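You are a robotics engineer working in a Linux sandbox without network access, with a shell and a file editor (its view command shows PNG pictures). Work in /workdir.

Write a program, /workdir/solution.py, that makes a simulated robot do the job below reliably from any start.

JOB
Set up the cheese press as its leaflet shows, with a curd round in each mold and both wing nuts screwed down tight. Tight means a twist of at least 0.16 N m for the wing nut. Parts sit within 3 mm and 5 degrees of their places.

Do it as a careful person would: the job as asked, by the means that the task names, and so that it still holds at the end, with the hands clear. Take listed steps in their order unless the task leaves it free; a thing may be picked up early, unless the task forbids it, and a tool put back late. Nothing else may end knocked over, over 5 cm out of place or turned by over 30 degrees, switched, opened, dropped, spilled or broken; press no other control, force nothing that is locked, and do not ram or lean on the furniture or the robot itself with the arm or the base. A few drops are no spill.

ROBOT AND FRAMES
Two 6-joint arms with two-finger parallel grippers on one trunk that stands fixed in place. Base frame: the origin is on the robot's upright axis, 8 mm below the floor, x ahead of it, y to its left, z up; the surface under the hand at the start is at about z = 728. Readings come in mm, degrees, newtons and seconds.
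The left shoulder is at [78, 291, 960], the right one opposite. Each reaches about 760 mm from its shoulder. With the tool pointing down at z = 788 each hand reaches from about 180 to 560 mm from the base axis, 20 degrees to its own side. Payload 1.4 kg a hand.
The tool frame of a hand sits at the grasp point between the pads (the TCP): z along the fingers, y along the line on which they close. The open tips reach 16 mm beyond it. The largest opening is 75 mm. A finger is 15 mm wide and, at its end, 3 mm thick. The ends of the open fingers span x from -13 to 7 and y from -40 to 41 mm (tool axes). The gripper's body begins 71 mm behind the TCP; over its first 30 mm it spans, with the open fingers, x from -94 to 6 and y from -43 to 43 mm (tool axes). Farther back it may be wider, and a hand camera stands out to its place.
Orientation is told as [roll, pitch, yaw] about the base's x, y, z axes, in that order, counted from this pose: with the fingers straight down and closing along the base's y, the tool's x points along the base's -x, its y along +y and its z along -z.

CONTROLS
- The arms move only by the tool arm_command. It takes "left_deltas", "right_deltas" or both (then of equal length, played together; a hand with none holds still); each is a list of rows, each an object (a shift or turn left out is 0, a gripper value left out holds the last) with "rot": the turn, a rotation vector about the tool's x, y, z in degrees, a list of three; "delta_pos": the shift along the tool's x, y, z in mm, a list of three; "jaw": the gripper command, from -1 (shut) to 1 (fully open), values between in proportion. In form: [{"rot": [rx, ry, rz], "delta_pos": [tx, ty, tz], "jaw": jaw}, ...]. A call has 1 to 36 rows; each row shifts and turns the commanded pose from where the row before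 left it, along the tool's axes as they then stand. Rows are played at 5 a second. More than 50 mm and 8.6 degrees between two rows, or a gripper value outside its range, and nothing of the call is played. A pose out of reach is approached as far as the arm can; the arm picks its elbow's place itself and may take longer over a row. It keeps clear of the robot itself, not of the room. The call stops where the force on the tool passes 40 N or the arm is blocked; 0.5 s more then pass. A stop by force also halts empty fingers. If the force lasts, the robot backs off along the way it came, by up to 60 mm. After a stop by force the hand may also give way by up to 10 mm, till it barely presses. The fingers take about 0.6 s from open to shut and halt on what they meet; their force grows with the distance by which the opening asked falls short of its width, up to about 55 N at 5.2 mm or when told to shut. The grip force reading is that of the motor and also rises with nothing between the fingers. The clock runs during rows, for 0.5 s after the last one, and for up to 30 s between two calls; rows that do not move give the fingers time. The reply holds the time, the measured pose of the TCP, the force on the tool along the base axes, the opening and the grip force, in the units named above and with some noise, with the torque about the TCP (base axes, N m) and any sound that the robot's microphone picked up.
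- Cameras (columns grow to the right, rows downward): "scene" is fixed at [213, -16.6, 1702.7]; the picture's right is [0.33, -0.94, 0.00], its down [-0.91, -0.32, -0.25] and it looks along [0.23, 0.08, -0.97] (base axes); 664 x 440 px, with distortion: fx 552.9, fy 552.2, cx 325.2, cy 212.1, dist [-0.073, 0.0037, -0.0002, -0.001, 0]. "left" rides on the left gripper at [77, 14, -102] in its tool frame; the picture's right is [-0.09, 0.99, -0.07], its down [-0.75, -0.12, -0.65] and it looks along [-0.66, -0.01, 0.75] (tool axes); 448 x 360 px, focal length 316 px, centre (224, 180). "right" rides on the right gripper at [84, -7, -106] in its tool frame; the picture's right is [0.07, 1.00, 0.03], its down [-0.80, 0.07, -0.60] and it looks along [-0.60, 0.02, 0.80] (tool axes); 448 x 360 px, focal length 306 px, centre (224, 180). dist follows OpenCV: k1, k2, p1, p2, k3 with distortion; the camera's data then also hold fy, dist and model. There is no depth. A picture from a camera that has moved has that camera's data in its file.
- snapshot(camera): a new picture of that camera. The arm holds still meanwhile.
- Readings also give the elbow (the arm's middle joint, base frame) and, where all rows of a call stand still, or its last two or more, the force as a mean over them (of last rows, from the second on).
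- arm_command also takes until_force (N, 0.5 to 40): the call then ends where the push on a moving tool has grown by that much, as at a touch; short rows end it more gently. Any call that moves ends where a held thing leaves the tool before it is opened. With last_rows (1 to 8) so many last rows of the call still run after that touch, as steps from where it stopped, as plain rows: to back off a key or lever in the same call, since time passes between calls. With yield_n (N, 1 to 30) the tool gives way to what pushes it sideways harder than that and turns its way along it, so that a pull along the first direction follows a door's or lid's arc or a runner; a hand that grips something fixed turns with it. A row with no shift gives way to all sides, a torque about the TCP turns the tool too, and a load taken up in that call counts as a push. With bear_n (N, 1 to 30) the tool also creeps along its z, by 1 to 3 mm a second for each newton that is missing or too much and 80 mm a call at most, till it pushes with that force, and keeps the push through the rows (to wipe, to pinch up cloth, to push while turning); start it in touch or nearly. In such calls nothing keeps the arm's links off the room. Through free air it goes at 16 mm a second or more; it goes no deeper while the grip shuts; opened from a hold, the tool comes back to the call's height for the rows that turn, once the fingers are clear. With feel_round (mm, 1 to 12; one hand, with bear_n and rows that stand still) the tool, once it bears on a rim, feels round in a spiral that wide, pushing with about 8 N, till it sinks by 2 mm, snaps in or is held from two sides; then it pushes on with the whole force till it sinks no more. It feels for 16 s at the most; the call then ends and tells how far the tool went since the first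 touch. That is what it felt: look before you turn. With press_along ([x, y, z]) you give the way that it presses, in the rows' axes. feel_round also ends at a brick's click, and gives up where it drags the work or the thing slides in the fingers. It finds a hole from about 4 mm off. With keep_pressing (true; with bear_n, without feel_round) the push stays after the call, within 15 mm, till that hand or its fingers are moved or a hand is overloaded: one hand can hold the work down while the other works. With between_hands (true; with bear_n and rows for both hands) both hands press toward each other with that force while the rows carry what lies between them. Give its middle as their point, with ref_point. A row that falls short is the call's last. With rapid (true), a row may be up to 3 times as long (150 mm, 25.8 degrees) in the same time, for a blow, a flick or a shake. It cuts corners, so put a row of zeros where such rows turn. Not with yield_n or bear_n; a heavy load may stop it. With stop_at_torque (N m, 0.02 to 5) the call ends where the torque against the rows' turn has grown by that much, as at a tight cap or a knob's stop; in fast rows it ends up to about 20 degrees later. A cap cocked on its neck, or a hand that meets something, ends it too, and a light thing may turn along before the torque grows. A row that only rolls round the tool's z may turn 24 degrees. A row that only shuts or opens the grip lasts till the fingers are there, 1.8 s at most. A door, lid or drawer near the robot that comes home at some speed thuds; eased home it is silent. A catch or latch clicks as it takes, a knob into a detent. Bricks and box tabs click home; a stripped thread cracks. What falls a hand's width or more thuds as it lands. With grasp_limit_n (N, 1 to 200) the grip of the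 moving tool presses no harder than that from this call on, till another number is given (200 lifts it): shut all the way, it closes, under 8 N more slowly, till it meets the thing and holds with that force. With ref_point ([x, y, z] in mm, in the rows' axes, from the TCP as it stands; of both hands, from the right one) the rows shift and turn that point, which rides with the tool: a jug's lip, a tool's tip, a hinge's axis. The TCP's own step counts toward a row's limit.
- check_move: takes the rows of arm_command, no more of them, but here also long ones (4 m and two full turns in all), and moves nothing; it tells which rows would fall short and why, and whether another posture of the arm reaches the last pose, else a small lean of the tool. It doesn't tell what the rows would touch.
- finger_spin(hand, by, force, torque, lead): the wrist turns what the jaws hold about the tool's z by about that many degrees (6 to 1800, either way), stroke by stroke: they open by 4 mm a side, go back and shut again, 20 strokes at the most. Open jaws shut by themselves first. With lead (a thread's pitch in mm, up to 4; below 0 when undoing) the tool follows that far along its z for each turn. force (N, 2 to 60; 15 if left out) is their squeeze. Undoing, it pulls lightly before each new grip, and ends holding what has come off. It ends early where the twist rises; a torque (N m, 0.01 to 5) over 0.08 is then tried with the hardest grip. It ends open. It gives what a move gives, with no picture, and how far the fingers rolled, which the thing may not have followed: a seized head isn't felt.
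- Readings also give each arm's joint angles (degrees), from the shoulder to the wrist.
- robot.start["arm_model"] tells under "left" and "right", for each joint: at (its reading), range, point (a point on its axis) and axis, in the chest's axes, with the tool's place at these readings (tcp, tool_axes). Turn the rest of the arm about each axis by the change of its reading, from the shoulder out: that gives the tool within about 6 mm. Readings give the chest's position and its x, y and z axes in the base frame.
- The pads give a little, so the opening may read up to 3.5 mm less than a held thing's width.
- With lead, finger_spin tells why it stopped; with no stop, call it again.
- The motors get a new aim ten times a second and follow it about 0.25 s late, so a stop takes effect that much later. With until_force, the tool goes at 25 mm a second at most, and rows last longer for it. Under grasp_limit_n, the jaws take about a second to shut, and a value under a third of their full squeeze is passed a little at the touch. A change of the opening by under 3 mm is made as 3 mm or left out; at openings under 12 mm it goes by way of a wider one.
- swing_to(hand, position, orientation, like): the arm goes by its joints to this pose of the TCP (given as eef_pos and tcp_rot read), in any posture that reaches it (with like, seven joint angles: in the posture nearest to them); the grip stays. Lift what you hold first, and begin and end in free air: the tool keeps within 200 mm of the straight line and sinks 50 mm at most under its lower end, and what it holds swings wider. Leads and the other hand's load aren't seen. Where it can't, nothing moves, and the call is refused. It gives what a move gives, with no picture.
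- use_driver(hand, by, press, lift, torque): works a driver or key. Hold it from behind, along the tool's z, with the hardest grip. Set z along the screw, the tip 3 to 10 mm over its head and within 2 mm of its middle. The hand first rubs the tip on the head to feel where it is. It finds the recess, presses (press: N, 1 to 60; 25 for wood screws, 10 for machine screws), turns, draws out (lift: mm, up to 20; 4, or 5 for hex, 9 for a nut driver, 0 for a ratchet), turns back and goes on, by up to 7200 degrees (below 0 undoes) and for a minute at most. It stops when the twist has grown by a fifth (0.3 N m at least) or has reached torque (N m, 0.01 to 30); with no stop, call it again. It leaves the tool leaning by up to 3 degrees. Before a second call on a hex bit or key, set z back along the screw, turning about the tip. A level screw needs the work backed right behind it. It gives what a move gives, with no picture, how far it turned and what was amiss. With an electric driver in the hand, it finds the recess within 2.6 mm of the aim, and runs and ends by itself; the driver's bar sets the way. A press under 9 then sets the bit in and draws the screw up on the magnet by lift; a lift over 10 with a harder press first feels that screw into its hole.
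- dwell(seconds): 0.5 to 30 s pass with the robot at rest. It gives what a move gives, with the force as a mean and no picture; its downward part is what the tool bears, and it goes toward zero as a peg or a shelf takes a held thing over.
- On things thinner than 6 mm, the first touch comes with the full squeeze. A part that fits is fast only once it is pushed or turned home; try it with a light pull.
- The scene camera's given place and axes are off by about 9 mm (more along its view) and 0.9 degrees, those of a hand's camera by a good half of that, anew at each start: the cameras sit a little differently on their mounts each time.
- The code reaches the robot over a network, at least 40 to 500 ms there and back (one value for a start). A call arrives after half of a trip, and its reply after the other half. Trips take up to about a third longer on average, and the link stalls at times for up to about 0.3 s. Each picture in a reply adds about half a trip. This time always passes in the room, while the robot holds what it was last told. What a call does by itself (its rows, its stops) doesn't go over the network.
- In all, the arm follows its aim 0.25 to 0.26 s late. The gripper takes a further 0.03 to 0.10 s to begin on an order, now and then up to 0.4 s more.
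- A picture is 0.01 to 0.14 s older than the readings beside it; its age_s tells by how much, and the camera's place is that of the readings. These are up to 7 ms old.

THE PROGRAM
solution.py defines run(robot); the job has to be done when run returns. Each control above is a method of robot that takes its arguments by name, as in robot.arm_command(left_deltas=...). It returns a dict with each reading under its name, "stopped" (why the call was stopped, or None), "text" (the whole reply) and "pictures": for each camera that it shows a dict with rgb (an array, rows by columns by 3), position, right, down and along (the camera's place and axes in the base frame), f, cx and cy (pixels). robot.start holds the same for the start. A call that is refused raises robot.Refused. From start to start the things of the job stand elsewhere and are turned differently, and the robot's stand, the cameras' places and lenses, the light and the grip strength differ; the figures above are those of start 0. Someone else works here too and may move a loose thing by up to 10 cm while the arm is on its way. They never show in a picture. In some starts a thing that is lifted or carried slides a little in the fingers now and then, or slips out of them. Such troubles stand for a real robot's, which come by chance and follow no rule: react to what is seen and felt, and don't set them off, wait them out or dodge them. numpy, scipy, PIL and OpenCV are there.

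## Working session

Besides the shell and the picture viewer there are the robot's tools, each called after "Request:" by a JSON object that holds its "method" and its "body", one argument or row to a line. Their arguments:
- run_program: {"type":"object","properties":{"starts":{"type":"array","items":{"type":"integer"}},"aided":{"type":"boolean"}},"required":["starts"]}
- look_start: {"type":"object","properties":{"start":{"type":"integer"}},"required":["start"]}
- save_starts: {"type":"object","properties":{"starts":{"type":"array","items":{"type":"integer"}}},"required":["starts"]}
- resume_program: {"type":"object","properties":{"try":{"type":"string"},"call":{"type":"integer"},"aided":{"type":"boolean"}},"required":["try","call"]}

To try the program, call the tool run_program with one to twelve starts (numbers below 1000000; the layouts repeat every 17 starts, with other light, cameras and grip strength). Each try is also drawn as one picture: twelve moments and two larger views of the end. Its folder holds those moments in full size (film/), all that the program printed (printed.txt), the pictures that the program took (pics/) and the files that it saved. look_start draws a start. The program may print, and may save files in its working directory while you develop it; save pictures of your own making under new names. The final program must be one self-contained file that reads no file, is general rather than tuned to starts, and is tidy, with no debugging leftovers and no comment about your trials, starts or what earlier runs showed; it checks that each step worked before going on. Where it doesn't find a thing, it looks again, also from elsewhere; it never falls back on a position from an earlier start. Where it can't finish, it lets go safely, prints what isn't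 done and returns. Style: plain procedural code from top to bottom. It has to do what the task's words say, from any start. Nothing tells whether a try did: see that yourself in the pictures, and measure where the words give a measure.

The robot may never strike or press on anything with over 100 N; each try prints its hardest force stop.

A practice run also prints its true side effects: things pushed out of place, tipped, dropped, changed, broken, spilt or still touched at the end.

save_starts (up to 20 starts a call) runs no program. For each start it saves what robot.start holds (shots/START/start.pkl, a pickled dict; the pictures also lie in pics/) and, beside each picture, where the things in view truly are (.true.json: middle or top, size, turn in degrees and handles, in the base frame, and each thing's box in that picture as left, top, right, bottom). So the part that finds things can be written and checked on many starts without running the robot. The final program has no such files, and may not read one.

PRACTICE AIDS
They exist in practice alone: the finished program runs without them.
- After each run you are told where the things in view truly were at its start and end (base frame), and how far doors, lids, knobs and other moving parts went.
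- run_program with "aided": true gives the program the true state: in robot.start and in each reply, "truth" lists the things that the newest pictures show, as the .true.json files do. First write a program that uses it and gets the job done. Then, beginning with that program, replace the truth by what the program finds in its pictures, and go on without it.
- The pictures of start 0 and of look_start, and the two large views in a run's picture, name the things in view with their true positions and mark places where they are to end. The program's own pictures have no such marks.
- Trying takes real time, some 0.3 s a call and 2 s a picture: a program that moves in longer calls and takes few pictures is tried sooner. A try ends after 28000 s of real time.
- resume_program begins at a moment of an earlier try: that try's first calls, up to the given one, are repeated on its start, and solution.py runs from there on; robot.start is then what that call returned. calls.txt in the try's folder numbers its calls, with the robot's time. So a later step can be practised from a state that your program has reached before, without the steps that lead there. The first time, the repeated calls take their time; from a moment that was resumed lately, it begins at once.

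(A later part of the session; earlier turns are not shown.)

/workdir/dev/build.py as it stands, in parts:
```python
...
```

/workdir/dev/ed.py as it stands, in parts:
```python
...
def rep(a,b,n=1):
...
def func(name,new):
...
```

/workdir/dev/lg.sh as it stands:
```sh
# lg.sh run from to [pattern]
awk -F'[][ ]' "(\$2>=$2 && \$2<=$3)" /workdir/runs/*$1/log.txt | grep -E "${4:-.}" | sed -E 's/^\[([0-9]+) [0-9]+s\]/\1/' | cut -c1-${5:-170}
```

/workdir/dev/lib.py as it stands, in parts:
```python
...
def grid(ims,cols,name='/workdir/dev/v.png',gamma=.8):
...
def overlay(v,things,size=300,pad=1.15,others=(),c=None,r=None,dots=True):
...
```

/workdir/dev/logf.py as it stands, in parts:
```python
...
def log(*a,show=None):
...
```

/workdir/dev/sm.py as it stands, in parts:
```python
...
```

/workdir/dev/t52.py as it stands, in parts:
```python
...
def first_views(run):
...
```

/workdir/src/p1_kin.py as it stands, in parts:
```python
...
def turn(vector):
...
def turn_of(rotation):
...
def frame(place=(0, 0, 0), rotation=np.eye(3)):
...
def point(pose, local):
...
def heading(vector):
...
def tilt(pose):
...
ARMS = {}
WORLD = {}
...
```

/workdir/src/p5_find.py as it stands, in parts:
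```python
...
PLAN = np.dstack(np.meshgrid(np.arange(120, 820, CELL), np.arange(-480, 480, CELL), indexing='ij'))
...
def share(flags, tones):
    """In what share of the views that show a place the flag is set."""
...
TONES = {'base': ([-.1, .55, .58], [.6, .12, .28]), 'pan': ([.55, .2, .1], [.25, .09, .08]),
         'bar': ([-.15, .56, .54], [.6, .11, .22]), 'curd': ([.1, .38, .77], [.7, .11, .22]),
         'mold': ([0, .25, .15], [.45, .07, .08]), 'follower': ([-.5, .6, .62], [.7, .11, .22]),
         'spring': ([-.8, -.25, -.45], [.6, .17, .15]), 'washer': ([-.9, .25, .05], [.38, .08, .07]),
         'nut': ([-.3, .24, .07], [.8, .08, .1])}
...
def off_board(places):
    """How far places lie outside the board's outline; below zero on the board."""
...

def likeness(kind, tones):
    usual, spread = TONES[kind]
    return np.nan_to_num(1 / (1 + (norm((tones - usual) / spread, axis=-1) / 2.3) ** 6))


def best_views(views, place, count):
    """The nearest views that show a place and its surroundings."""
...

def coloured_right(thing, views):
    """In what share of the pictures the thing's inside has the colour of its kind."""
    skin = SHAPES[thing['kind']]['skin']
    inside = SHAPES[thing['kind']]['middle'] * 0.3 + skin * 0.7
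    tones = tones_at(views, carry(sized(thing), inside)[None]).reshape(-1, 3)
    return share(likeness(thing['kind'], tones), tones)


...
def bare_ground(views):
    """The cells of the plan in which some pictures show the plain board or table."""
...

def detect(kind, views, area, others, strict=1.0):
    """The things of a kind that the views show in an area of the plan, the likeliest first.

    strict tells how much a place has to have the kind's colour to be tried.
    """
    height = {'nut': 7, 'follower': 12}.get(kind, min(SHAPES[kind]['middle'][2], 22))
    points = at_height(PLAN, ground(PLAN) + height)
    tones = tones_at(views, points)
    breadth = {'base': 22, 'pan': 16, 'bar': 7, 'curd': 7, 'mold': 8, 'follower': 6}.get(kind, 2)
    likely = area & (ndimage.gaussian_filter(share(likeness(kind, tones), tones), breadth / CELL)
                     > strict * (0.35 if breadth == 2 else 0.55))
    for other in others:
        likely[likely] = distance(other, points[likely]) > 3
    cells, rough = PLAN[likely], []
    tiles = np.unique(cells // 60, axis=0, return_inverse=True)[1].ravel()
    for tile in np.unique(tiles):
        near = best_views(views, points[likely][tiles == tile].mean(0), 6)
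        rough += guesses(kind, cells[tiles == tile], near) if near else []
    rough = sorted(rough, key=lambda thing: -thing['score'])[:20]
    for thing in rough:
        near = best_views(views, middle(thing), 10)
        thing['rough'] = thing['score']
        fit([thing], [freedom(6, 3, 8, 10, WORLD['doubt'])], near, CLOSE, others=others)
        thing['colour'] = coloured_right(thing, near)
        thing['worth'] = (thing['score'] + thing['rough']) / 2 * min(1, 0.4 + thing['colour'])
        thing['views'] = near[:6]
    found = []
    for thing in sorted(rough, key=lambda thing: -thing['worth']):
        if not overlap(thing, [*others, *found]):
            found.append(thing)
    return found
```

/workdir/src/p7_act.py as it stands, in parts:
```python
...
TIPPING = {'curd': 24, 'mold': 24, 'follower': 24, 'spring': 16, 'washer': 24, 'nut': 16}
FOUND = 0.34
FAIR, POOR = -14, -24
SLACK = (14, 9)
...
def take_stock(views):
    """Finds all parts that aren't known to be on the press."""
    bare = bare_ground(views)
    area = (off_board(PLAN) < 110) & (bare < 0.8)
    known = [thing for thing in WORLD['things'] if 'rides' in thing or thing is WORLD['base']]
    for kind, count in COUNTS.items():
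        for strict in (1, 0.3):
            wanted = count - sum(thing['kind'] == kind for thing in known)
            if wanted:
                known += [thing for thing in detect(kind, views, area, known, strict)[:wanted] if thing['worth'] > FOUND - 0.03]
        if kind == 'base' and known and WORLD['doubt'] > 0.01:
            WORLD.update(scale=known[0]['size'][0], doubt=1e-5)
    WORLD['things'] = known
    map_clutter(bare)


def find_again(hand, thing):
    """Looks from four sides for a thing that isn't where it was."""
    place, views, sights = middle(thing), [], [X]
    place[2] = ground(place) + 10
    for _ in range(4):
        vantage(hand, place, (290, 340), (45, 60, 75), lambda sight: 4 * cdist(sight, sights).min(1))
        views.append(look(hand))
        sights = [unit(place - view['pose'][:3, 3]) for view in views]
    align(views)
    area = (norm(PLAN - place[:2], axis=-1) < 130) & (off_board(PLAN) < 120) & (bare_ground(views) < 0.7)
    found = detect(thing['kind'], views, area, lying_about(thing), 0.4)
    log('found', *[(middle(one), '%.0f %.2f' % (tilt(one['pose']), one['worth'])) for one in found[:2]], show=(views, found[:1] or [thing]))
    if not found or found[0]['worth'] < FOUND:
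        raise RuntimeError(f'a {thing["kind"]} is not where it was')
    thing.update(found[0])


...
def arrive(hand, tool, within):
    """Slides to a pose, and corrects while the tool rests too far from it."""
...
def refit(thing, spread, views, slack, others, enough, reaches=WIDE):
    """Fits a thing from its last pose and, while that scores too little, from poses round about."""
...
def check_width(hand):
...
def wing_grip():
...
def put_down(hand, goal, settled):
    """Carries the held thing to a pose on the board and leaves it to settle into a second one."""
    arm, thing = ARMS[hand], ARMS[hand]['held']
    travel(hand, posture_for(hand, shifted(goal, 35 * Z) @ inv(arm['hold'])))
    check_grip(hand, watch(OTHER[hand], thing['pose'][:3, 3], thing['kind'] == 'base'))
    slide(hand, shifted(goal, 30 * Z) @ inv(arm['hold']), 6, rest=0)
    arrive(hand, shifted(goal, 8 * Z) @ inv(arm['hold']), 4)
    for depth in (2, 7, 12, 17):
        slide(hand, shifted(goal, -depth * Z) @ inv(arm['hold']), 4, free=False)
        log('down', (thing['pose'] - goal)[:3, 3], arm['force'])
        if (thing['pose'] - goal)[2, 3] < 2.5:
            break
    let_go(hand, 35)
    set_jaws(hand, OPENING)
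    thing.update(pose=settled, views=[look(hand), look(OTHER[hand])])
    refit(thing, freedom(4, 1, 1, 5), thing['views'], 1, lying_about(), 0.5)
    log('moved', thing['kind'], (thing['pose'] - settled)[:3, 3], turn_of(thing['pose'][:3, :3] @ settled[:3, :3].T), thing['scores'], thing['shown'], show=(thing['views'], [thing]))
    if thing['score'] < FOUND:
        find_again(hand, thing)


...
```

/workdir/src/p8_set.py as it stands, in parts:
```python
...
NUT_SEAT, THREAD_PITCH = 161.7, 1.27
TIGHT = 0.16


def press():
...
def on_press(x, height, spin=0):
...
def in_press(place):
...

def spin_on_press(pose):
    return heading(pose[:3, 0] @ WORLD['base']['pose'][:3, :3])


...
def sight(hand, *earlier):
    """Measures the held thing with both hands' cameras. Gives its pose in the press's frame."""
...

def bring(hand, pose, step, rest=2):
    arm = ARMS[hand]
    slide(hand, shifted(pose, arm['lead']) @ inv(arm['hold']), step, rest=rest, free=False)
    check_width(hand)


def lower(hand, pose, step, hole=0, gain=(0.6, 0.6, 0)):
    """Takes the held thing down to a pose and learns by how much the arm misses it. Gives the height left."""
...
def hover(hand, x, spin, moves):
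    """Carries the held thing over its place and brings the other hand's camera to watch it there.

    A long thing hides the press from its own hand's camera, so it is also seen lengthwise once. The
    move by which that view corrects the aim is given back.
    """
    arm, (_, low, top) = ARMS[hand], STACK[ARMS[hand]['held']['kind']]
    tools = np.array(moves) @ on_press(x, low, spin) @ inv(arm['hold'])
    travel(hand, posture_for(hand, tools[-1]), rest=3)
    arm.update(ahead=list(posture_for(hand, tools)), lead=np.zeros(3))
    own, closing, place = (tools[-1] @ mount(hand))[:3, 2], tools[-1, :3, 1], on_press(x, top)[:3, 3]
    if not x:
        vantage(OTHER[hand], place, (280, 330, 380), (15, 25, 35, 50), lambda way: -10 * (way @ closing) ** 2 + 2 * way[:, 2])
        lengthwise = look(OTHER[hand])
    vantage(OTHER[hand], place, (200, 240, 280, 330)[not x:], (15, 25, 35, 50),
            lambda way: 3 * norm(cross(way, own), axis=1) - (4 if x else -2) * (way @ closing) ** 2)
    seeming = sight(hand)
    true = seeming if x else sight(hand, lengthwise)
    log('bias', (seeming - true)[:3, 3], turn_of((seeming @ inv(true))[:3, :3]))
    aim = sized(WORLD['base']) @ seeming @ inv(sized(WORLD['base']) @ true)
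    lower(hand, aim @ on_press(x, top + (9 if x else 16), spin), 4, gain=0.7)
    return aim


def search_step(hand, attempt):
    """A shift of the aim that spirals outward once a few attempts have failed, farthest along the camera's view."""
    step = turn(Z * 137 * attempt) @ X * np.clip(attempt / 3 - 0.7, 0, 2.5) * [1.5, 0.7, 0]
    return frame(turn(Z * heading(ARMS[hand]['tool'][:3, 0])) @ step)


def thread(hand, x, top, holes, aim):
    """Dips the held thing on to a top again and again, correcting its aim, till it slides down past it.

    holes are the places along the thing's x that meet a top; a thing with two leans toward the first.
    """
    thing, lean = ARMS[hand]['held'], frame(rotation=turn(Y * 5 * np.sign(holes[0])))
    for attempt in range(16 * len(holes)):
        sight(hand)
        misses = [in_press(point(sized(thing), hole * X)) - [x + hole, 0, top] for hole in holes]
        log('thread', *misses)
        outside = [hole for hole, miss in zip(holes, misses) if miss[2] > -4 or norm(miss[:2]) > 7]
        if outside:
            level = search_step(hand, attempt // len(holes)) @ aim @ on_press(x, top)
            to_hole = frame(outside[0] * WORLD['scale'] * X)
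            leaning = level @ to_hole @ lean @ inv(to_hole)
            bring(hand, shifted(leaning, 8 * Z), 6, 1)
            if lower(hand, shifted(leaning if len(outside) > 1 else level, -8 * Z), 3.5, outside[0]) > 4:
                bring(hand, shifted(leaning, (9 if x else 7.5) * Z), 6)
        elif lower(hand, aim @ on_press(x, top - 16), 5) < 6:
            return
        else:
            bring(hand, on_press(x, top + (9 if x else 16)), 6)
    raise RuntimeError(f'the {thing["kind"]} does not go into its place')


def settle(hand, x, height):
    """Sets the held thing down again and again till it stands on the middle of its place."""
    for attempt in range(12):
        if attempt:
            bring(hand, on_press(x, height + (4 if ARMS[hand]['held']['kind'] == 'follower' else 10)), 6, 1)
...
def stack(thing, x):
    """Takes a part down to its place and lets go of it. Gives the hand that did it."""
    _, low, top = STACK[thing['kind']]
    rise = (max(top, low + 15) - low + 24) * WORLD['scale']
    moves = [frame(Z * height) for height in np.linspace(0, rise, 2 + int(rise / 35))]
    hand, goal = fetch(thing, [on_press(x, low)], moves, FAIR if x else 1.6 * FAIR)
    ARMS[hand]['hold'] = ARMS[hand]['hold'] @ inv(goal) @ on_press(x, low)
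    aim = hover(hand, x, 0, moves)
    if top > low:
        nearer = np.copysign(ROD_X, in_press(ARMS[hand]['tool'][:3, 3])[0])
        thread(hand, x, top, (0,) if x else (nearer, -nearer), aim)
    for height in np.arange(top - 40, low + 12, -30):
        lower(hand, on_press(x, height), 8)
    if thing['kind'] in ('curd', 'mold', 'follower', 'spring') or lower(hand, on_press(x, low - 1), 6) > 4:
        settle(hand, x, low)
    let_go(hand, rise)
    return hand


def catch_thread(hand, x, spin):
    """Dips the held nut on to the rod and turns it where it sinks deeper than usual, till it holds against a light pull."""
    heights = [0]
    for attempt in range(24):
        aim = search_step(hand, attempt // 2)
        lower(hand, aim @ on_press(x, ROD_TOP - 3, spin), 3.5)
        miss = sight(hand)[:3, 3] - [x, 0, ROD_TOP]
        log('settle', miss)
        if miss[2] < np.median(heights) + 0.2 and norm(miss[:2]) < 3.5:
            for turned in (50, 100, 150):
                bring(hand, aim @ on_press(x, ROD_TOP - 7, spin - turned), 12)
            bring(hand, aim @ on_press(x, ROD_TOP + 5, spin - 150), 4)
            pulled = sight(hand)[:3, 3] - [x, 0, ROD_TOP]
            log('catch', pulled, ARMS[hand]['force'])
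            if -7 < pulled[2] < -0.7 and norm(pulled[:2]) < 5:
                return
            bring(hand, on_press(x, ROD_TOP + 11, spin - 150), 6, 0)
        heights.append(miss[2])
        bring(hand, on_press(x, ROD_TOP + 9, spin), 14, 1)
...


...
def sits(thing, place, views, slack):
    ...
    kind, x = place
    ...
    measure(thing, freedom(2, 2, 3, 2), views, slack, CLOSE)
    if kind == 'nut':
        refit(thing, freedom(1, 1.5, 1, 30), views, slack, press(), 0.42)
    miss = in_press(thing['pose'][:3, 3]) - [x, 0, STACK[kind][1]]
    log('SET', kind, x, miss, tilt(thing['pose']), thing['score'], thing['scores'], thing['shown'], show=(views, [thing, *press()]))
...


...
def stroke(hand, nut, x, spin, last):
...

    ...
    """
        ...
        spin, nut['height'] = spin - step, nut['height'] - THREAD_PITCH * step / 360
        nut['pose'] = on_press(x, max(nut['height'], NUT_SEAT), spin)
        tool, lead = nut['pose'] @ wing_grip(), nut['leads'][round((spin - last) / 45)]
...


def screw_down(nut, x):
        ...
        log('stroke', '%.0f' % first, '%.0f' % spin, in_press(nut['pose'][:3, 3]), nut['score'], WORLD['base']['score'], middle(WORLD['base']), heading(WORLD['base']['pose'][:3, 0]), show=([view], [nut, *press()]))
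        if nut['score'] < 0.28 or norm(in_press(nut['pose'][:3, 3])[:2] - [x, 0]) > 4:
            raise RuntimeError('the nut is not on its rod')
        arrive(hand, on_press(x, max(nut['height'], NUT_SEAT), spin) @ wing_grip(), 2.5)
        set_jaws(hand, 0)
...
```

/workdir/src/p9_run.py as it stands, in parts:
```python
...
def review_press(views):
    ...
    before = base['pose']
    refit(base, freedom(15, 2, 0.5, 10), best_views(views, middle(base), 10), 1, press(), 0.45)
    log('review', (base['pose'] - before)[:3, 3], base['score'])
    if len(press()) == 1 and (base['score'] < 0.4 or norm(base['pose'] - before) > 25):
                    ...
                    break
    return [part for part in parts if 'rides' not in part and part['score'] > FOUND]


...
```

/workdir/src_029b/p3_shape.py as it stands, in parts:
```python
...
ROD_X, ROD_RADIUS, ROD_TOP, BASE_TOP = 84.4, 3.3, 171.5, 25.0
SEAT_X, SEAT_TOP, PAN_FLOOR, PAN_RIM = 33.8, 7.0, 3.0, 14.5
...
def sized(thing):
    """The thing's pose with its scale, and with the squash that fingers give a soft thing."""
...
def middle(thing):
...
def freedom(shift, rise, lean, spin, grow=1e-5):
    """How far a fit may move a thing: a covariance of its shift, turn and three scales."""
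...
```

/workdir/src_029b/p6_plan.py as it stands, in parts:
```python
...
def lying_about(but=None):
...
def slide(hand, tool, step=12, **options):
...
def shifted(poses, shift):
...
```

```bash
cd /workdir/dev; sed -n 69,74p ../src/p3_shape.py; cat > e.py <<'E'
from ed import *
func('bring','''
def bring(hand, pose, step, rest=2):
    arm = ARMS[hand]
    led = frame(pose[:3, 3] + arm['lead'][:3], turn(Z * arm['lead'][3]) @ pose[:3, :3])
    slide(hand, led @ inv(arm['hold']), step, rest=rest, free=False)
    check_width(hand)
''')
func('lower','''
def lower(hand, pose, step, hole=0, gain=0.6, free=False):
    """Takes the held thing down to a pose and learns by what shift and spin the arm misses it.

    Gives the height that is left at a place along the thing's x.
    """
    arm, thing = ARMS[hand], ARMS[hand]['held']
    bring(hand, pose, step)
    miss = np.r_[(thing['pose'] - pose)[:3, 3], turn_of((thing['pose'] @ inv(pose))[:3, :3])[2]]
    arm['lead'] = np.clip(arm['lead'] - np.clip(miss, -3, 3) * [1, 1, free, 0.7] * gain, -LEAD, LEAD)
    log('lower', miss[:3] @ WORLD['base']['pose'][:3, :3], turn_of(arm['held']['pose'][:3, :3] @ pose[:3, :3].T), 'lead', arm['lead'][:3] @ WORLD['base']['pose'][:3, :3], arm['force'])
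    return point(thing['pose'] - pose, hole * X)[2]
''')
rep("lead=np.zeros(3))","lead=np.zeros(4))")
rep("4, gain=0.7)","4, gain=0.7, free=True)")
rep("TIGHT = 0.16\n","TIGHT = 0.16\nLEAD = np.array([6, 6, 6, 1])\n")
func('search_step','''
def search_step(hand, attempt):
    """A shift of the aim that spirals outward once a few attempts have failed, farthest along the camera's view."""
    step = turn(Z * 137 * attempt) @ X * np.sqrt(max(attempt - 2, 0)) * [0.75, 0.45, 0]
    return frame(turn(Z * heading(ARMS[hand]['tool'][:3, 0])) @ step)


def dip(hand, pose, hole, gain):
    """Lowers the held thing some way past a pose. Gives whether the hole went along."""
    left = lower(hand, shifted(pose, -8 * Z), 3.5, hole, gain)
    return left < 4 or (left < 6.5 and lower(hand, shifted(pose, -12 * Z), 3.5, hole, 0) < min(left + 2, 8))
''')
func('thread','''
def thread(hand, x, top, holes, aim):
    """Dips the held thing on to a top again and again, correcting its aim, till it slides down past it.

    holes are the places along the thing's x that meet a top. A thing with two leans toward the first,
    and is swung about the one that is on its rod in search of the other rod.
    """
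    thing, lean = ARMS[hand]['held'], turn(Y * 5 * np.sign(holes[0]))
    failed, outside = dict.fromkeys(holes, 0), holes
    for _ in range(10 + 14 * len(holes)):
        sight(hand)
        misses = [in_press(point(sized(thing), hole * X)) - [x + hole, 0, top] for hole in holes]
        log('thread', *misses)
        outside = [hole for hole, miss in zip(holes, misses) if miss[2] > (-4 if hole in outside else -2) or norm(miss[:2]) > 7]
        if outside:
            hole, alone = outside[0], len(outside) < len(holes)
            swing = alone * SWINGS[failed[hole] % len(SWINGS)]
            level = search_step(hand, failed[holes[0]]) @ aim @ on_press(x, top) @ about(-hole, turn(Z * swing))
            leaning = level @ about(hole, lean)
            bring(hand, shifted(leaning, 8 * Z), 6, 1)
            if not dip(hand, level if alone else leaning, hole, 0.6 if sum(failed.values()) < 3 else 0.35):
                bring(hand, shifted(leaning, (9 if x else 7.5) * Z), 6)
                failed[hole] += 1
        elif lower(hand, aim @ on_press(x, top - 16), 5) < 6:
            return
        else:
            bring(hand, on_press(x, top + (9 if x else 16)), 6)
    raise RuntimeError(f'the {thing["kind"]} does not go into its place')
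''')
rep('''def spin_on_press(''','''def about(x, rotation):
    """A turn about a place along a thing's x."""
    return frame(x * WORLD['scale'] * X, rotation) @ frame(-x * WORLD['scale'] * X)


def spin_on_press(''')
rep("LEAD = np.array([6, 6, 6, 1])\n","LEAD = np.array([6, 6, 6, 1])\nSWINGS = (0, 0, 0.45, -0.45, 0.9, -0.9, 0.2, -0.2, 1.35, -1.35)\n")
rep("if -7 < pulled[2] < -0.7 and","if -7 < pulled[2] < 1.3 and")
rep('''    if kind == 'nut':
        miss[2] = 2.2 * max(miss[2], 0)
    if thing['score'] < 0.28 or norm(miss * [1, 1, 0.7]) > (2.7 if abs(x) == SEAT_X else 3.6) or tilt(thing['pose']) > 6:''','''    if kind == 'nut':
        miss = np.maximum(miss, [-99, -99, 0]) * 0.7
    if thing['score'] < SEEN or norm(miss * [1, 1, 0.7]) > (2.7 if abs(x) == SEAT_X else 3.6) or tilt(thing['pose']) > 6:''')
rep("FOUND = 0.34\n","FOUND, SEEN = 0.34, 0.28\n")
rep("nut['score'] < 0.28","nut['score'] < SEEN")
rep('''    if thing['score'] < FOUND:
        find_again(hand, thing)''','''    if thing['score'] < (SEEN if thing['kind'] == 'nut' else FOUND):
        find_again(hand, thing)''')
rep('''    if not found or found[0]['worth'] < FOUND:''','''    if not found or found[0]['worth'] < (SEEN if norm((middle(found[0]) - place)[:2]) < 25 else FOUND):''')
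rep('''        arrive(hand, on_press(x, max(nut['height'], NUT_SEAT), spin) @ wing_grip(), 2.5)''','''        nut['height'] = max(nut['height'], in_press(nut['pose'][:3, 3])[2] - 2)
        arrive(hand, on_press(x, max(nut['height'], NUT_SEAT), spin) @ wing_grip(), 2.5)''')
rep('''        nut['pose'] = on_press(x, max(nut['height'], NUT_SEAT), spin)''','''        nut['pose'] = on_press(x, np.clip(nut['height'], NUT_SEAT, ROD_TOP - 4), spin)''')
rep('''    refit(base, freedom(15, 2, 0.5, 10), best_views(views, middle(base), 10), 1, press(), 0.45)
''','''    for spread in (8, 15, 25):
        refit(base, freedom(spread, 2, 0.5, 0.7 * spread), best_views(views, middle(base), 10), 1, press(), 0.45)
''')
E
python e.py; python build.py logf ck x5 rec mis=5 upto=30; python dry.py 102 | tail -1; sed -n '/^def hover/,/^def search/p' ../src/p8_set.py | grep -n "moves\|tools"
```

```text
    'pan': shape(6, solid(rectangle(144, 75), 0, PAN_RIM, [rectangle(138.4, 69.4)], creases=False),
                 solid(rectangle(138.4, 69.4), 1, PAN_FLOOR, creases=False),
                 *[solid(circle(radius, x), top - 0.4, top) for x in (SEAT_X, -SEAT_X)
                   for radius, top in ((24.6, PAN_FLOOR + 0.8), (23, SEAT_TOP))],
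                 *[solid(circle(9.5, x), 0, 21.3, [circle(4.5, x)]) for x in (ROD_X, -ROD_X)]),
    'bar': shape(6, solid(rectangle(201.5, 30.6), 0, 17.4, [circle(4.5, x) for x in (ROD_X, -ROD_X)])),
2368 lines
   cpu 34 s, motion 1366 s, undone 0
1:def hover(hand, x, spin, moves):
8:    tools = np.array(moves) @ on_press(x, low, spin) @ inv(arm['hold'])
9:    travel(hand, posture_for(hand, tools[-1]), rest=3)
10:    arm.update(ahead=list(posture_for(hand, tools)), lead=np.zeros(4))
11:    own, closing, place = (tools[-1] @ mount(hand))[:3, 2], tools[-1, :3, 1], on_press(x, top)[:3, 3]
```

```bash
cd /workdir/dev; cat > e.py <<'E'
from ed import *
rep('''    moves = [frame(Z * height) for height in np.linspace(0, rise, 2 + int(rise / 35))]
''','''    moves = [on_press(0, top) @ about(0, turn(Y * lean)) @ inv(on_press(0, low)) for lean in (-7, 7) if not x]
    moves += [frame(Z * height) for height in np.linspace(0, rise, 2 + int(rise / 35))]
''')
E
python e.py; python build.py logf ck x5 rec mis=5 upto=30; python dry.py 033_start147:0 033_start150:0 033_start150:9 | cut -c1-120; cat /tmp/a.txt | cut -c1-200
```

```text
2369 lines
033_start147:0
   spots pan left -3 [540.  72.] tipped 0
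   spots bar right -5 [ 480. -252.] tipped 0
   pan [540.    72.   739.28] tilt 0 left 57 -14.4 [ 0.3   0.17 -0.94] 
   nut [ 354.99 -246.6   738.37] tilt 1 left 3 -7.5 [ 0.3  -0.48 -0.82] 
   spots nut left -2 [420. 216.] tipped 0
   nut [420.   216.   738.38] tilt 0 left 10 -3.5 [ 0.  0. -1.] 
   nut [570.01 243.15 737.05] tilt 92 left 71 -5.7 [ 0.08 -0.15 -0.99] 
   spots nut right -2 [ 468. -228.] tipped 0
   nut [ 468.   -228.    738.38] tilt 0 right 10 -3.8 [ 0.  0. -1.] 
   cpu 58 s, motion 1440 s, undone 0
033_start150:0
   spots pan left -2 [468. 204.] tipped 0
   spots bar right -4 [ 528. -108.] tipped 0
   curd [ 658.65 -251.75  746.71] tilt 26 right 710 -19.7 [ 0.54 -0.36 -0.76] AWKWARD
   nut [ 398.94 -194.34  742.11] tilt 0 right 5 -12.6 [ 0.08  0.42 -0.9 ] 
   spots nut right -8 [407.85 239.74] tipped 16
   nut [408.   240.   742.11] tilt 0 left 10 -4.2 [ 0.  0. -1.] 
   nut [439.91 300.87 740.26] tilt 91 left 51 -5.9 [ 0.02 -0.02 -1.  ] 
   spots nut right -2 [ 396. -180.] tipped 0
   nut [ 396.   -180.    742.11] tilt 0 right 10 -4.2 [ 0.  0. -1.] 
   cpu 56 s, motion 1430 s, undone 0
033_start150:9
   bar [ 550.21 -181.15  739.13] tilt 0 right 29 -15.5 [ 0.33 -0.09 -0.94] 
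   washer [ 382.49 -163.83  733.73] tilt 0 right 10 -15.8 [-0.01  0.   -1.  ] 
   nut [ 398.73 -194.58  741.13] tilt 0 right 5 -13.3 [ 0.07  0.42 -0.91] 
   spots nut right -8 [395.96 227.93] tipped 8
   nut [396.   228.   742.11] tilt 0 left 10 -4.3 [ 0.  0. -1.] 
   nut [438.83 298.21 739.87] tilt 91 left 52 -5.6 [ 0.06  0.26 -0.96] 
   spots nut right -2 [ 384. -180.] tipped 0
   nut [ 384.   -180.    742.11] tilt 0 right 10 -4.3 [ 0.  0. -1.] 
   cpu 30 s, motion 1046 s, undone 0
033_start146 14 15 61s min 0.43 [('pan', array([464., -90., 738.]), np.float64(0.5))]
033_start147 15 15 70s min 0.45 []
033_start150 15 15 59s min 0.47 []
033_start152 15 15 63s min 0.39 []
```

Request:
{"method": "run_program", "body": {
  "starts": [148,149,151,143],
  "aided": true
}}

```text
start 148: the program ran to its end; ended at 2059 s after 1072 calls; force stops 0; side effects: none; picture: runs/034_start148/film.png
truly, at the start (base frame, mm): press base middle [573.0, -22.0, 822.0], turned -86.0 degrees; drip pan middle [429.0, -71.0, 746.0], turned 92.0 degrees; pressure bar middle [351.0, -19.0, 744.0], turned 82.0 degrees; curd round middle [423.0, 74.0, 754.0], turned -70.0 degrees; cheese mold middle [631.0, 199.0, 764.0], turned -9.0 degrees; wooden follower middle [510.0, 200.0, 756.0], turned 104.0 degrees; blue spring middle [508.0, 101.0, 748.0], turned -165.0 degrees; thick washer middle [466.0, 162.0, 740.0], turned 146.0 degrees; curd round middle [433.0, -239.0, 754.0], turned -68.0 degrees; cheese mold middle [615.0, -206.0, 764.0], turned 37.0 degrees; wooden follower middle [634.0, -303.0, 756.0], turned 65.0 degrees; blue spring middle [381.0, -183.0, 748.0], turned -153.0 degrees; thick washer middle [348.0, -246.0, 740.0], turned 135.0 degrees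; wing nut middle [410.0, 164.0, 743.0], turned -19.0 degrees; wing nut middle [391.0, -275.0, 745.0], turned -118.0 degrees; napkin middle [399.0, -427.0, 742.0], its own corners [[466.0, -341.0, 758.0], [322.0, -356.0, 727.0], [331.0, -459.0, 727.0], [491.0, -484.0, 727.0]], 26% lying open
truly, at the end (base frame, mm): press base middle [370.0, 11.0, 822.0], turned -89.0 degrees; drip pan middle [369.0, 11.0, 773.0], turned 91.0 degrees; pressure bar middle [369.0, 11.0, 856.0], turned 91.0 degrees; cheese mold middle [368.0, 45.0, 795.0], turned -10.0 degrees; wooden follower middle [368.0, 45.0, 827.0], turned -34.0 degrees; blue spring middle [369.0, 96.0, 878.0], turned 93.0 degrees; thick washer middle [370.0, 96.0, 895.0], turned 131.0 degrees; cheese mold middle [369.0, -24.0, 795.0], turned 104.0 degrees; wooden follower middle [370.0, -24.0, 827.0], turned 142.0 degrees; blue spring middle [371.0, -75.0, 878.0], turned -68.0 degrees; thick washer middle [372.0, -74.0, 895.0], turned -127.0 degrees; wing nut middle [371.0, -74.0, 910.0], turned -76.0 degrees; wing nut middle [369.0, 97.0, 910.0], turned 145.0 degrees; napkin middle [399.0, -427.0, 742.0], its own corners [[466.0, -341.0, 758.0], [322.0, -356.0, 727.0], [331.0, -459.0, 727.0], [491.0, -484.0, 727.0]], 26% lying open; folded red t-shirt middle [422.0, 358.0, 754.0], turned -88.0 degrees; bread basket middle [403.0, -428.0, 741.0], turned -90.0 degrees
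truly, parts that move: door lever turns from 0 (shut) to 40 (open) degrees: -0 at the start, -0 to -0 on the way, -0 at the end
undone 0 []
real 4220 s, robot 3970 s

start 149: the program ran to its end; ended at 2318 s after 1187 calls; force stops 0; side effects: none; picture: runs/034_start149/film.png
truly, at the start (base frame, mm): press base middle [554.0, -36.0, 823.0], turned 4.0 degrees; drip pan middle [366.0, -40.0, 747.0], turned 82.0 degrees; pressure bar middle [266.0, -46.0, 745.0], turned 88.0 degrees; curd round middle [207.0, 155.0, 749.0], turned 163.0 degrees; cheese mold middle [550.0, 125.0, 766.0], turned -99.0 degrees; wooden follower middle [322.0, -201.0, 757.0], turned 147.0 degrees; blue spring middle [352.0, 70.0, 749.0], turned 162.0 degrees; thick washer middle [492.0, 103.0, 740.0], turned -111.0 degrees; curd round middle [341.0, 131.0, 755.0], turned 146.0 degrees; cheese mold middle [538.0, -217.0, 766.0], turned -42.0 degrees; wooden follower middle [424.0, -300.0, 757.0], turned -45.0 degrees; blue spring middle [272.0, -189.0, 749.0], turned -146.0 degrees; thick washer middle [269.0, -241.0, 740.0], turned -9.0 degrees; wing nut middle [280.0, 184.0, 744.0], turned 102.0 degrees; wing nut middle [292.0, -272.0, 746.0], turned 9.0 degrees; blue work board middle [392.0, -49.0, 730.0], turned -92.0 degrees
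truly, at the end (base frame, mm): press base middle [345.0, -11.0, 825.0], turned -80.0 degrees; drip pan middle [344.0, -11.0, 775.0], turned 100.0 degrees; pressure bar middle [345.0, -11.0, 859.0], turned 100.0 degrees; cheese mold middle [338.0, 23.0, 797.0], turned 133.0 degrees; blue spring middle [330.0, 73.0, 881.0], turned -102.0 degrees; thick washer middle [330.0, 74.0, 898.0], turned -111.0 degrees; cheese mold middle [349.0, -45.0, 797.0], turned 116.0 degrees; wooden follower middle [348.0, -45.0, 830.0], turned 11.0 degrees; blue spring middle [359.0, -97.0, 881.0], turned -5.0 degrees; thick washer middle [360.0, -97.0, 898.0], turned -45.0 degrees; wing nut middle [330.0, 74.0, 913.0], turned -143.0 degrees; wing nut middle [360.0, -97.0, 913.0], turned 85.0 degrees; folded red t-shirt middle [336.0, 354.0, 755.0], turned -90.0 degrees; napkin middle [288.0, -431.0, 743.0], its own corners [[360.0, -388.0, 729.0], [211.0, -352.0, 729.0], [243.0, -501.0, 729.0], [366.0, -513.0, 754.0]], 25% lying open; folded yellow t-shirt middle [335.0, 358.0, 734.0], turned -93.0 degrees; bread basket middle [292.0, -430.0, 740.0], turned -92.0 degrees
Mishap: the base slid in the fingers.
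at step 1 ('pan', 0)
undone 0 []
real 4386 s, robot 4088 s

start 151: the program ran to its end; ended at 2125 s after 1113 calls; force stops 0; side effects: none; picture: runs/034_start151/film.png
truly, at the start (base frame, mm): press base middle [519.0, -16.0, 821.0], turned -104.0 degrees; drip pan middle [402.0, 10.0, 748.0], turned 71.0 degrees; pressure bar middle [323.0, 16.0, 746.0], turned 84.0 degrees; curd round middle [445.0, 236.0, 755.0], turned -30.0 degrees; cheese mold middle [618.0, 205.0, 765.0], turned -120.0 degrees; wooden follower middle [533.0, 209.0, 757.0], turned -135.0 degrees; blue spring middle [408.0, 133.0, 749.0], turned -105.0 degrees; thick washer middle [268.0, 100.0, 729.0], turned -15.0 degrees; curd round middle [373.0, -133.0, 755.0], turned 37.0 degrees; cheese mold middle [638.0, -68.0, 759.0], turned 2.0 degrees; wooden follower middle [528.0, -247.0, 757.0], turned -29.0 degrees; blue spring middle [306.0, -145.0, 749.0], turned -92.0 degrees; thick washer middle [332.0, -177.0, 742.0], turned 44.0 degrees; wing nut middle [318.0, 210.0, 745.0], turned -121.0 degrees; wing nut middle [295.0, -204.0, 745.0], turned 30.0 degrees; blue work board middle [448.0, 3.0, 731.0], turned -96.0 degrees
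truly, at the end (base frame, mm): press base middle [339.0, 23.0, 821.0], turned -98.0 degrees; drip pan middle [338.0, 23.0, 774.0], turned 82.0 degrees; pressure bar middle [339.0, 23.0, 854.0], turned 82.0 degrees; cheese mold middle [342.0, 56.0, 795.0], turned 174.0 degrees; wooden follower middle [342.0, 57.0, 826.0], turned -157.0 degrees; blue spring middle [350.0, 105.0, 875.0], turned 139.0 degrees; thick washer middle [350.0, 104.0, 891.0], turned -11.0 degrees; cheese mold middle [333.0, -9.0, 795.0], turned 36.0 degrees; wooden follower middle [334.0, -8.0, 826.0], turned 9.0 degrees; blue spring middle [327.0, -57.0, 875.0], turned -36.0 degrees; thick washer middle [326.0, -58.0, 891.0], turned 170.0 degrees; wing nut middle [327.0, -58.0, 906.0], turned 37.0 degrees; wing nut middle [351.0, 105.0, 906.0], turned -18.0 degrees; napkin middle [317.0, -369.0, 744.0], its own corners [[413.0, -298.0, 752.0], [242.0, -296.0, 729.0], [253.0, -420.0, 729.0], [401.0, -413.0, 743.0]], 25% lying open; pepper shaker middle [212.0, -523.0, 755.0], turned -162.0 degrees; bread basket middle [319.0, -369.0, 742.0], turned -96.0 degrees
undone 0 []
real 3968 s, robot 3716 s

start 143: the program ran to its end; ended at 1072 s after 537 calls; force stops 0; side effects: none; picture: runs/034_start143/film.png
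truly, at the start (base frame, mm): press base middle [603.0, -11.0, 829.0], turned -80.0 degrees; drip pan middle [438.0, 14.0, 752.0], turned -87.0 degrees; pressure bar middle [363.0, -8.0, 750.0], turned 92.0 degrees; curd round middle [722.0, 63.0, 752.0], turned -82.0 degrees; cheese mold middle [523.0, 133.0, 770.0], turned 24.0 degrees; wooden follower middle [533.0, 246.0, 762.0], turned -1.0 degrees; blue spring middle [449.0, 129.0, 754.0], turned -60.0 degrees; thick washer middle [467.0, 238.0, 745.0], turned -139.0 degrees; curd round middle [556.0, -232.0, 760.0], turned -165.0 degrees; cheese mold middle [659.0, -230.0, 770.0], turned -165.0 degrees; wooden follower middle [417.0, -187.0, 762.0], turned -54.0 degrees; blue spring middle [368.0, -178.0, 754.0], turned -41.0 degrees; thick washer middle [374.0, -222.0, 745.0], turned 87.0 degrees; wing nut middle [375.0, 211.0, 749.0], turned 124.0 degrees; wing nut middle [396.0, -274.0, 751.0], turned 137.0 degrees; folded red t-shirt middle [416.0, 396.0, 760.0], turned -87.0 degrees
truly, at the end (base frame, mm): press base middle [362.0, 3.0, 829.0], turned -90.0 degrees; drip pan middle [362.0, 2.0, 779.0], turned -90.0 degrees; pressure bar middle [406.0, 167.0, 750.0], turned -165.0 degrees; curd round middle [722.0, 63.0, 752.0], turned -82.0 degrees; cheese mold middle [523.0, 133.0, 770.0], turned 24.0 degrees; wooden follower middle [533.0, 246.0, 762.0], turned -1.0 degrees; blue spring middle [449.0, 129.0, 754.0], turned -60.0 degrees; thick washer middle [467.0, 238.0, 745.0], turned -139.0 degrees; curd round middle [363.0, 38.0, 795.0], turned 73.0 degrees; cheese mold middle [659.0, -230.0, 770.0], turned -165.0 degrees; wooden follower middle [417.0, -187.0, 762.0], turned -54.0 degrees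; blue spring middle [368.0, -178.0, 754.0], turned -41.0 degrees; thick washer middle [374.0, -222.0, 745.0], turned 87.0 degrees; wing nut middle [376.0, 209.0, 749.0], turned 124.0 degrees; wing nut middle [396.0, -274.0, 751.0], turned 137.0 degrees; door lever middle [-42.0, 577.0, 1029.0], turned to -0.0 degrees (shut 0.0, open 40.0)
truly, parts that move: door lever turns from 0 (shut) to 40 (open) degrees: -0 at the start, -0 to -0 on the way, -0 at the end
Mishap: no curd is to be seen.
at step 4 ('curd', -33.8)
Mishap: a curd is not where it was.
at step 5 ('curd', -33.8)
Mishap: no curd is to be seen.
at step 6 ('curd', -33.8)
Mishap: no curd is to be seen.
at step 7 ('curd', -33.8)
Mishap: a curd is not where it was.
at step 8 ('curd', -33.8)
undone 12 [('curd', -33.8)]
real 1482 s, robot 1085 s
```

```bash
cd /workdir/dev; python sm.py 034 | cut -c1-400; tail -2 /tmp/a.txt; bash lg.sh 034_start143 0 600 'stock|take curd|found|still curd' 170; cat > t57.py <<'E'
from t52 import *
views=first_views('034_start143'); bare=bare_ground(views); p=np.array([718,63,745.])
near=norm(PLAN-p[:2],axis=-1)<30
print('off',off_board(p),'bare',np.percentile(bare[norm(PLAN-p[:2],axis=-1)<12],[10,50,90]))
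WORLD.update(doubt=1e-5); 
for s in (1,.3): print([(middle(t),round(t['worth'],2),round(t['score'],2),round(t['rough'],2),round(t['colour'],2),round(tilt(t['pose']))) for t in detect('curd',views,near,[],s)])
f=detect('curd',views,near,[],.3)
grid([overlay(v,f[:1],200,r=50) for v in best_views(views,p,6)],6)
E
python t57.py
```

```text
034_start143 1bas@102:T3 | 2pan@173:d4b[-0.15 -0.31 0.01] | 3cur@219:s4 | 4cur@256:L1M1 | 5cur@319:F1L1M1 | 6cur@390:L1M1 | 7cur@454:L1M1 | 8cur@520:F1M1
034_start148 1bas@54:T4 | 2pan@144:d4b[0.20 0.26 -0.19] | 7fol@303:T2F1s4 | 9bar@394:b[-0.32 0.21 -0.13] | 11spr@467:d6 | 14nut@579:T2c2 | 15nut@651:k13 tw 23,29,31,37 | 16nut@842:T2c1 | 17nut@909:k13 tw 08,13,32,34
034_start149 1bas@54:T3M1 | 3pan@207:b[0.47 -0.28 0.42] | 5cur@281:s8 | 7mol@367:T2F1 | 9fol@461:s7 | 10bar@520:d5b[0.06 0.41 0.10] | 15nut@695:T2c1 | 16nut@762:k15 tw 14,31,33,38 | 17nut@969:c1 | 18nut@1003:k15 tw 12,25,32,38
034_start151 1bas@54:T3 | 2pan@121:d15b[0.75 0.66 0.59] | 5mol@280:s6 | 6mol@335:T2 | 7fol@387:s4 | 9bar@468:d5b[-0.08 0.13 0.54] | 14nut@642:T4F2c1 | 15nut@728:k11 tw 18,25,32,37 | 16nut@876:T2c2 | 17nut@951:k11 tw 25,30,30,37
032_start136 15 15 58s min 0.47 []
032_start138 15 15 66s min 0.49 []
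102 stock 1.021 bas60 pan58 bar74 cur68 mol64 mol56 fol75 fol68 spr58 spr58 was73 was66 nut51 nut44
219 take curd [561.2 -227.0 751.0] tilt 3 right 11 -6.5 [0.05 0.02 -1.00] 
222 still curd [-0.4 2.7 -0.2] [0.70 0.70 0.70 0.65 0.63 0.64 0.58] 79 0.998
224 still curd [-0.0 -2.1 -0.2] [0.69 0.67 0.60 0.62 0.63 0.64 0.69] 79 0.998
319 take curd [365.0 -34.3 777.2] tilt 27 left 30 -18.5 [0.07 -0.44 -0.90] 
321 still curd [3.2 4.5 1.3] [0.22 0.40 0.57 0.17 0.24] 72 1.014
329 found
520 take curd [364.0 -29.9 777.5] tilt 28 right 9 -11.7 [-0.13 0.04 -0.99] 
522 still curd [4.6 -1.9 -1.7] [0.23 0.40 0.60 0.10 0.19] 74 1.001
530 found (array([296.36, -70.26, 741.92]), '89 0.12') (array([425.09,  80.17, 756.41]), '89 0.10')
off 39.282440614327896 bare [0. 0. 0.]
[]
[(array([722.09,  68.6 , 744.05]), np.float64(0.22), np.float64(0.52), np.float64(0.29), np.float64(0.15), 85)]
```

View /workdir/dev/v.png

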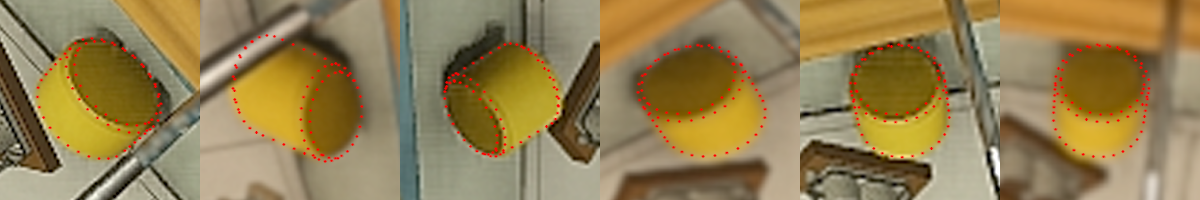

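```bash
cd /workdir/dev; cat > e.py <<'E'
from ed import *
func('likeness','''
def likeness(kind, tones, leeway):
    """How much tones are like a kind's; how far a strong colour goes counts little."""
    usual, spread = TONES[kind]
    unlike = norm((np.clip(tones, 0.3 * tones - [9, .3, .4], 0.3 * tones + [9, .45, .55]) - usual) / spread, axis=-1)
    return np.nan_to_num(1 / (1 + (unlike / 2.3 / leeway) ** 6))
''')
rep("def coloured_right(thing, views):","def coloured_right(thing, views, leeway):")
rep("likeness(thing['kind'], tones), tones)","likeness(thing['kind'], tones, leeway), tones)")
rep("def detect(kind, views, area, others, strict=1.0):","def detect(kind, views, area, others, leeway):")
rep("    strict tells how much a place has to have the kind's colour to be tried.","    A leeway over 1 lets the colour differ more, and be seen in less of a place.")
rep("share(likeness(kind, tones), tones)","share(likeness(kind, tones, leeway), tones)")
rep("> strict * (0.35 if breadth == 2 else 0.55))","> (0.35 if breadth == 2 else 0.55) / leeway ** 2)")
rep("coloured_right(thing, near)","coloured_right(thing, near, leeway)")
rep("for strict in (1, 0.3):","for leeway in (1, 1.3, 1.8):")
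rep("known, strict)","known, leeway)")
rep("lying_about(thing), 0.4)\n    log('found'","lying_about(thing), 1.5)\n    log('found'")
rep("if 'rides' not in part and part['score'] > FOUND]","if 'rides' not in part and part['score'] > FOUND and coloured_right(part, close, 1.3) > 0.3]")
E
python e.py; python build.py logf ck x5 rec mis=5 upto=30; sed -i 's/for s in (1,.3)/for s in (1,1.3,1.8)/; s/\[\],.3)/[],1.3)/' t57.py; python t57.py; cat > t56.py <<'E'
import re,glob,numpy as np
D={}
for d in sorted(glob.glob('/workdir/runs/0[23]*/log.txt')):
    if d[14:17]<'027': continue
    for l in open(d):
        m=re.search(r'SET (\w+) \S+ \[(.*?)\] (\S+) (\S+) \[(.*?)\]',l)
        if m: D.setdefault(m[1],[[],[]])[len(m[5].split())>2].append(int(100*float(m[4])))
for k,v in D.items(): print(k,'placed',sorted(v[0])[:5],'review',sorted(v[1]))
E
python t56.py
```

```text
2371 lines
off 39.282440614327896 bare [0. 0. 0.]
[(array([723.74,  67.95, 743.07]), np.float64(0.55), np.float64(0.56), np.float64(0.55), np.float64(0.87), 89)]
[(array([723.74,  67.95, 743.07]), np.float64(0.55), np.float64(0.56), np.float64(0.55), np.float64(0.97), 89)]
[(array([723.74,  67.95, 743.07]), np.float64(0.55), np.float64(0.56), np.float64(0.55), np.float64(0.99), 89)]
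pan placed [53, 53, 53, 53, 56] review [10, 13, 14, 31, 32, 32, 33, 44, 54, 54, 55, 55]
curd placed [44, 48, 51, 51, 52] review [14, 14, 15, 15, 16, 16, 16, 17, 40, 59, 59, 59, 60, 61, 62]
mold placed [48, 48, 49, 49, 49] review [16, 44, 57, 60, 60, 60, 60, 61, 61, 61, 61, 63, 63]
follower placed [40, 40, 41, 44, 44] review [8, 8, 8, 10, 10, 10, 38, 39, 39, 40, 44, 47, 51, 51]
bar placed [55, 62, 62, 63, 63] review [14, 16, 60, 60, 61, 61, 61, 61, 62, 62]
spring placed [32, 42, 44, 45, 46] review [7, 8, 8, 10, 40]
washer placed [34, 41, 43, 44, 44] review [16, 31, 32, 36, 36, 36, 37, 37, 37, 37, 38, 39, 39, 39, 41, 42, 43, 46]
nut placed [44, 46, 46, 47, 48] review [6, 10, 12, 14, 15, 16, 16, 17, 23, 24, 35, 36, 38, 38, 39]
```

```bash
cd /workdir/runs; grep -E "SET (pan.* 0\.3[1-3] \[|curd.* 0\.40 \[|washer.* 0\.3[12] \[|spring.* 0\.32 \[)" 0{27,28,29,32,33,34}*/log.txt | cut -c1-150; cd ../dev; bash lg.sh 034_start151 121 230 'thread|bias' 70 | cut -c4- | paste -s -d'|';  bash lg.sh 034_start151 642 700 'take|found|still|at |closed|down|moved' 130
```

```text
027_start123/log.txt:[593 895s] SET pan 0 [0.72 0.53 -0.34] 0.67 0.32 [0.35 0.29 0.34 0.29] [217 204 266 171]
027_start123/log.txt:[657 1039s] SET pan 0 [0.74 0.31 -0.45] 0.12 0.32 [0.34 0.31 0.32 0.31] [216 251 268 162]
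027_start123/log.txt:[721 1180s] SET pan 0 [0.63 0.46 -0.25] 0.38 0.31 [0.36 0.27 0.32 0.30] [229 211 271 223]
027_start123/log.txt:[783 1315s] SET pan 0 [0.42 0.42 -0.18] 0.22 0.33 [0.34 0.33 0.32 0.33] [226 253 268 244]
033_start147/log.txt:[810 1377s] SET curd -33.80 [-1.5 5.5 -2.6] 0.99 0.40 [0.18 0.67 0.55 0.19] [66 77 76 76]
033_start152/log.txt:[617 1053s] SET spring -84.40 [1.8 1.1 0.3] 2.60 0.32 [0.42 0.26] [49 48]
033_start152/log.txt:[1057 1930s] SET washer -84.40 [0.3 -0.3 -1.1] 1.31 0.32 [0.27 0.23 0.34 0.39] [80 22 52 78]
033_start152/log.txt:[1194 2226s] SET washer -84.40 [-3.0 -0.9 -1.4] 2.07 0.31 [0.28 0.29 0.32 0.34] [68 32 63 79]
 bias [0.75 0.66 0.59] [0.32 -0.45 0.39]| thread [-0.1 1.6 14.2] [-0.6 3.4 15.8]| thread [3.2 -0.9 11.2] [2.3 0.1 23.0]| thread [3.2 -0.9 9.9] [2.2 0.6 23.5]| thread [3.2 -1.6 8.8] [2.0 -0.5 23.5]| thread [0.03 0.73 0.95] [-0.6 0.4 2.2]| thread [2.2 -1.9 12.5] [1.4 0.3 16.8]| thread [4.7 -0.3 8.8] [3.5 0.5 19.6]| thread [3.1 -0.9 10.6] [1.6 -0.3 25.3]| thread [2.5 -1.2 7.7] [1.1 -0.1 21.3]| thread [3.0 0.3 7.5] [1.5 1.1 20.4]| thread [0.7 -0.3 8.6] [-0.8 1.0 21.9]| thread [3.6 -0.7 8.8] [2.4 1.4 18.0]| thread [2.8 1.1 9.5] [1.2 1.8 23.6]| thread [1.4 -1.6 -6.5] [-0.2 0.1 8.0]| thread [1.0 -2.3 -7.7] [0.0 -0.3 -6.0]
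642 take nut [281.5 -198.4 749.4] tilt 90 right 73 -4.4 [0.04 0.02 -1.00] 
645 still nut [0.02 -0.90 -0.07] [0.45 0.53 0.60 0.54 0.55 0.63 0.27] 83 1.001
653 found (array([ 286.18, -204.49,  746.59]), '89 0.34') (array([ 177.54, -185.8 ,  735.33]), '84 0.25')
653 take nut [286.2 -204.5 746.6] tilt 89 right 73 -9.4 [0.22 0.11 -0.97] 
655 still nut [1.9 -2.3 -0.2] [0.31 0.37 0.40 0.35 0.27] 68 1.001
663 found (array([ 285.54, -204.75,  746.54]), '87 0.33') (array([ 362.17, -279.34,  738.63]), '2 0.18')
663 take nut [285.5 -204.7 746.5] tilt 87 right 74 -15.5 [0.12 0.01 -0.99] 
665 still nut [0.69 0.29 -0.32] [0.55] 88 1.004
667 still nut [-0.48 -0.70 -0.02] [0.57 0.57] 48 1.005
670 at [-2.9 0.6 -3.4]
671 closed nut 9.70 12.13
679 still nut [0.90 0.42 -0.49] [0.53 0.55] 61 1.000
681 still nut [0.24 -0.81 -0.28] [0.51 0.55 0.54] 61 0.998
682 at [-1.0 1.2 1.3]
683 closed nut 38.00 38.82
694 down [-0.9 -0.2 -1.6] [-0.4 -1.1 1.1]
700 moved nut [-1.2 0.0 -0.1] [-0.02 -0.13 -0.45] [0.49 0.00] [88 0]
700 take nut [454.7 216.0 750.3] tilt 0 left 10 -3.2 [0.00 -0.00 -1.00] grep: 028*/log.txt: No such file or directory
```

```bash
cd /workdir/dev; python -c "
from ed import *
rep('FOUND, SEEN = 0.34, 0.28','FOUND, SEEN = 0.34, 0.26')"; python build.py logf ck x5 rec mis=5 upto=30; python dry.py 102 | tail -1; cp -r ../src ../src_035; du -sh ../runs
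```

```text
2371 lines
   cpu 35 s, motion 1366 s, undone 0
15G	../runs
```

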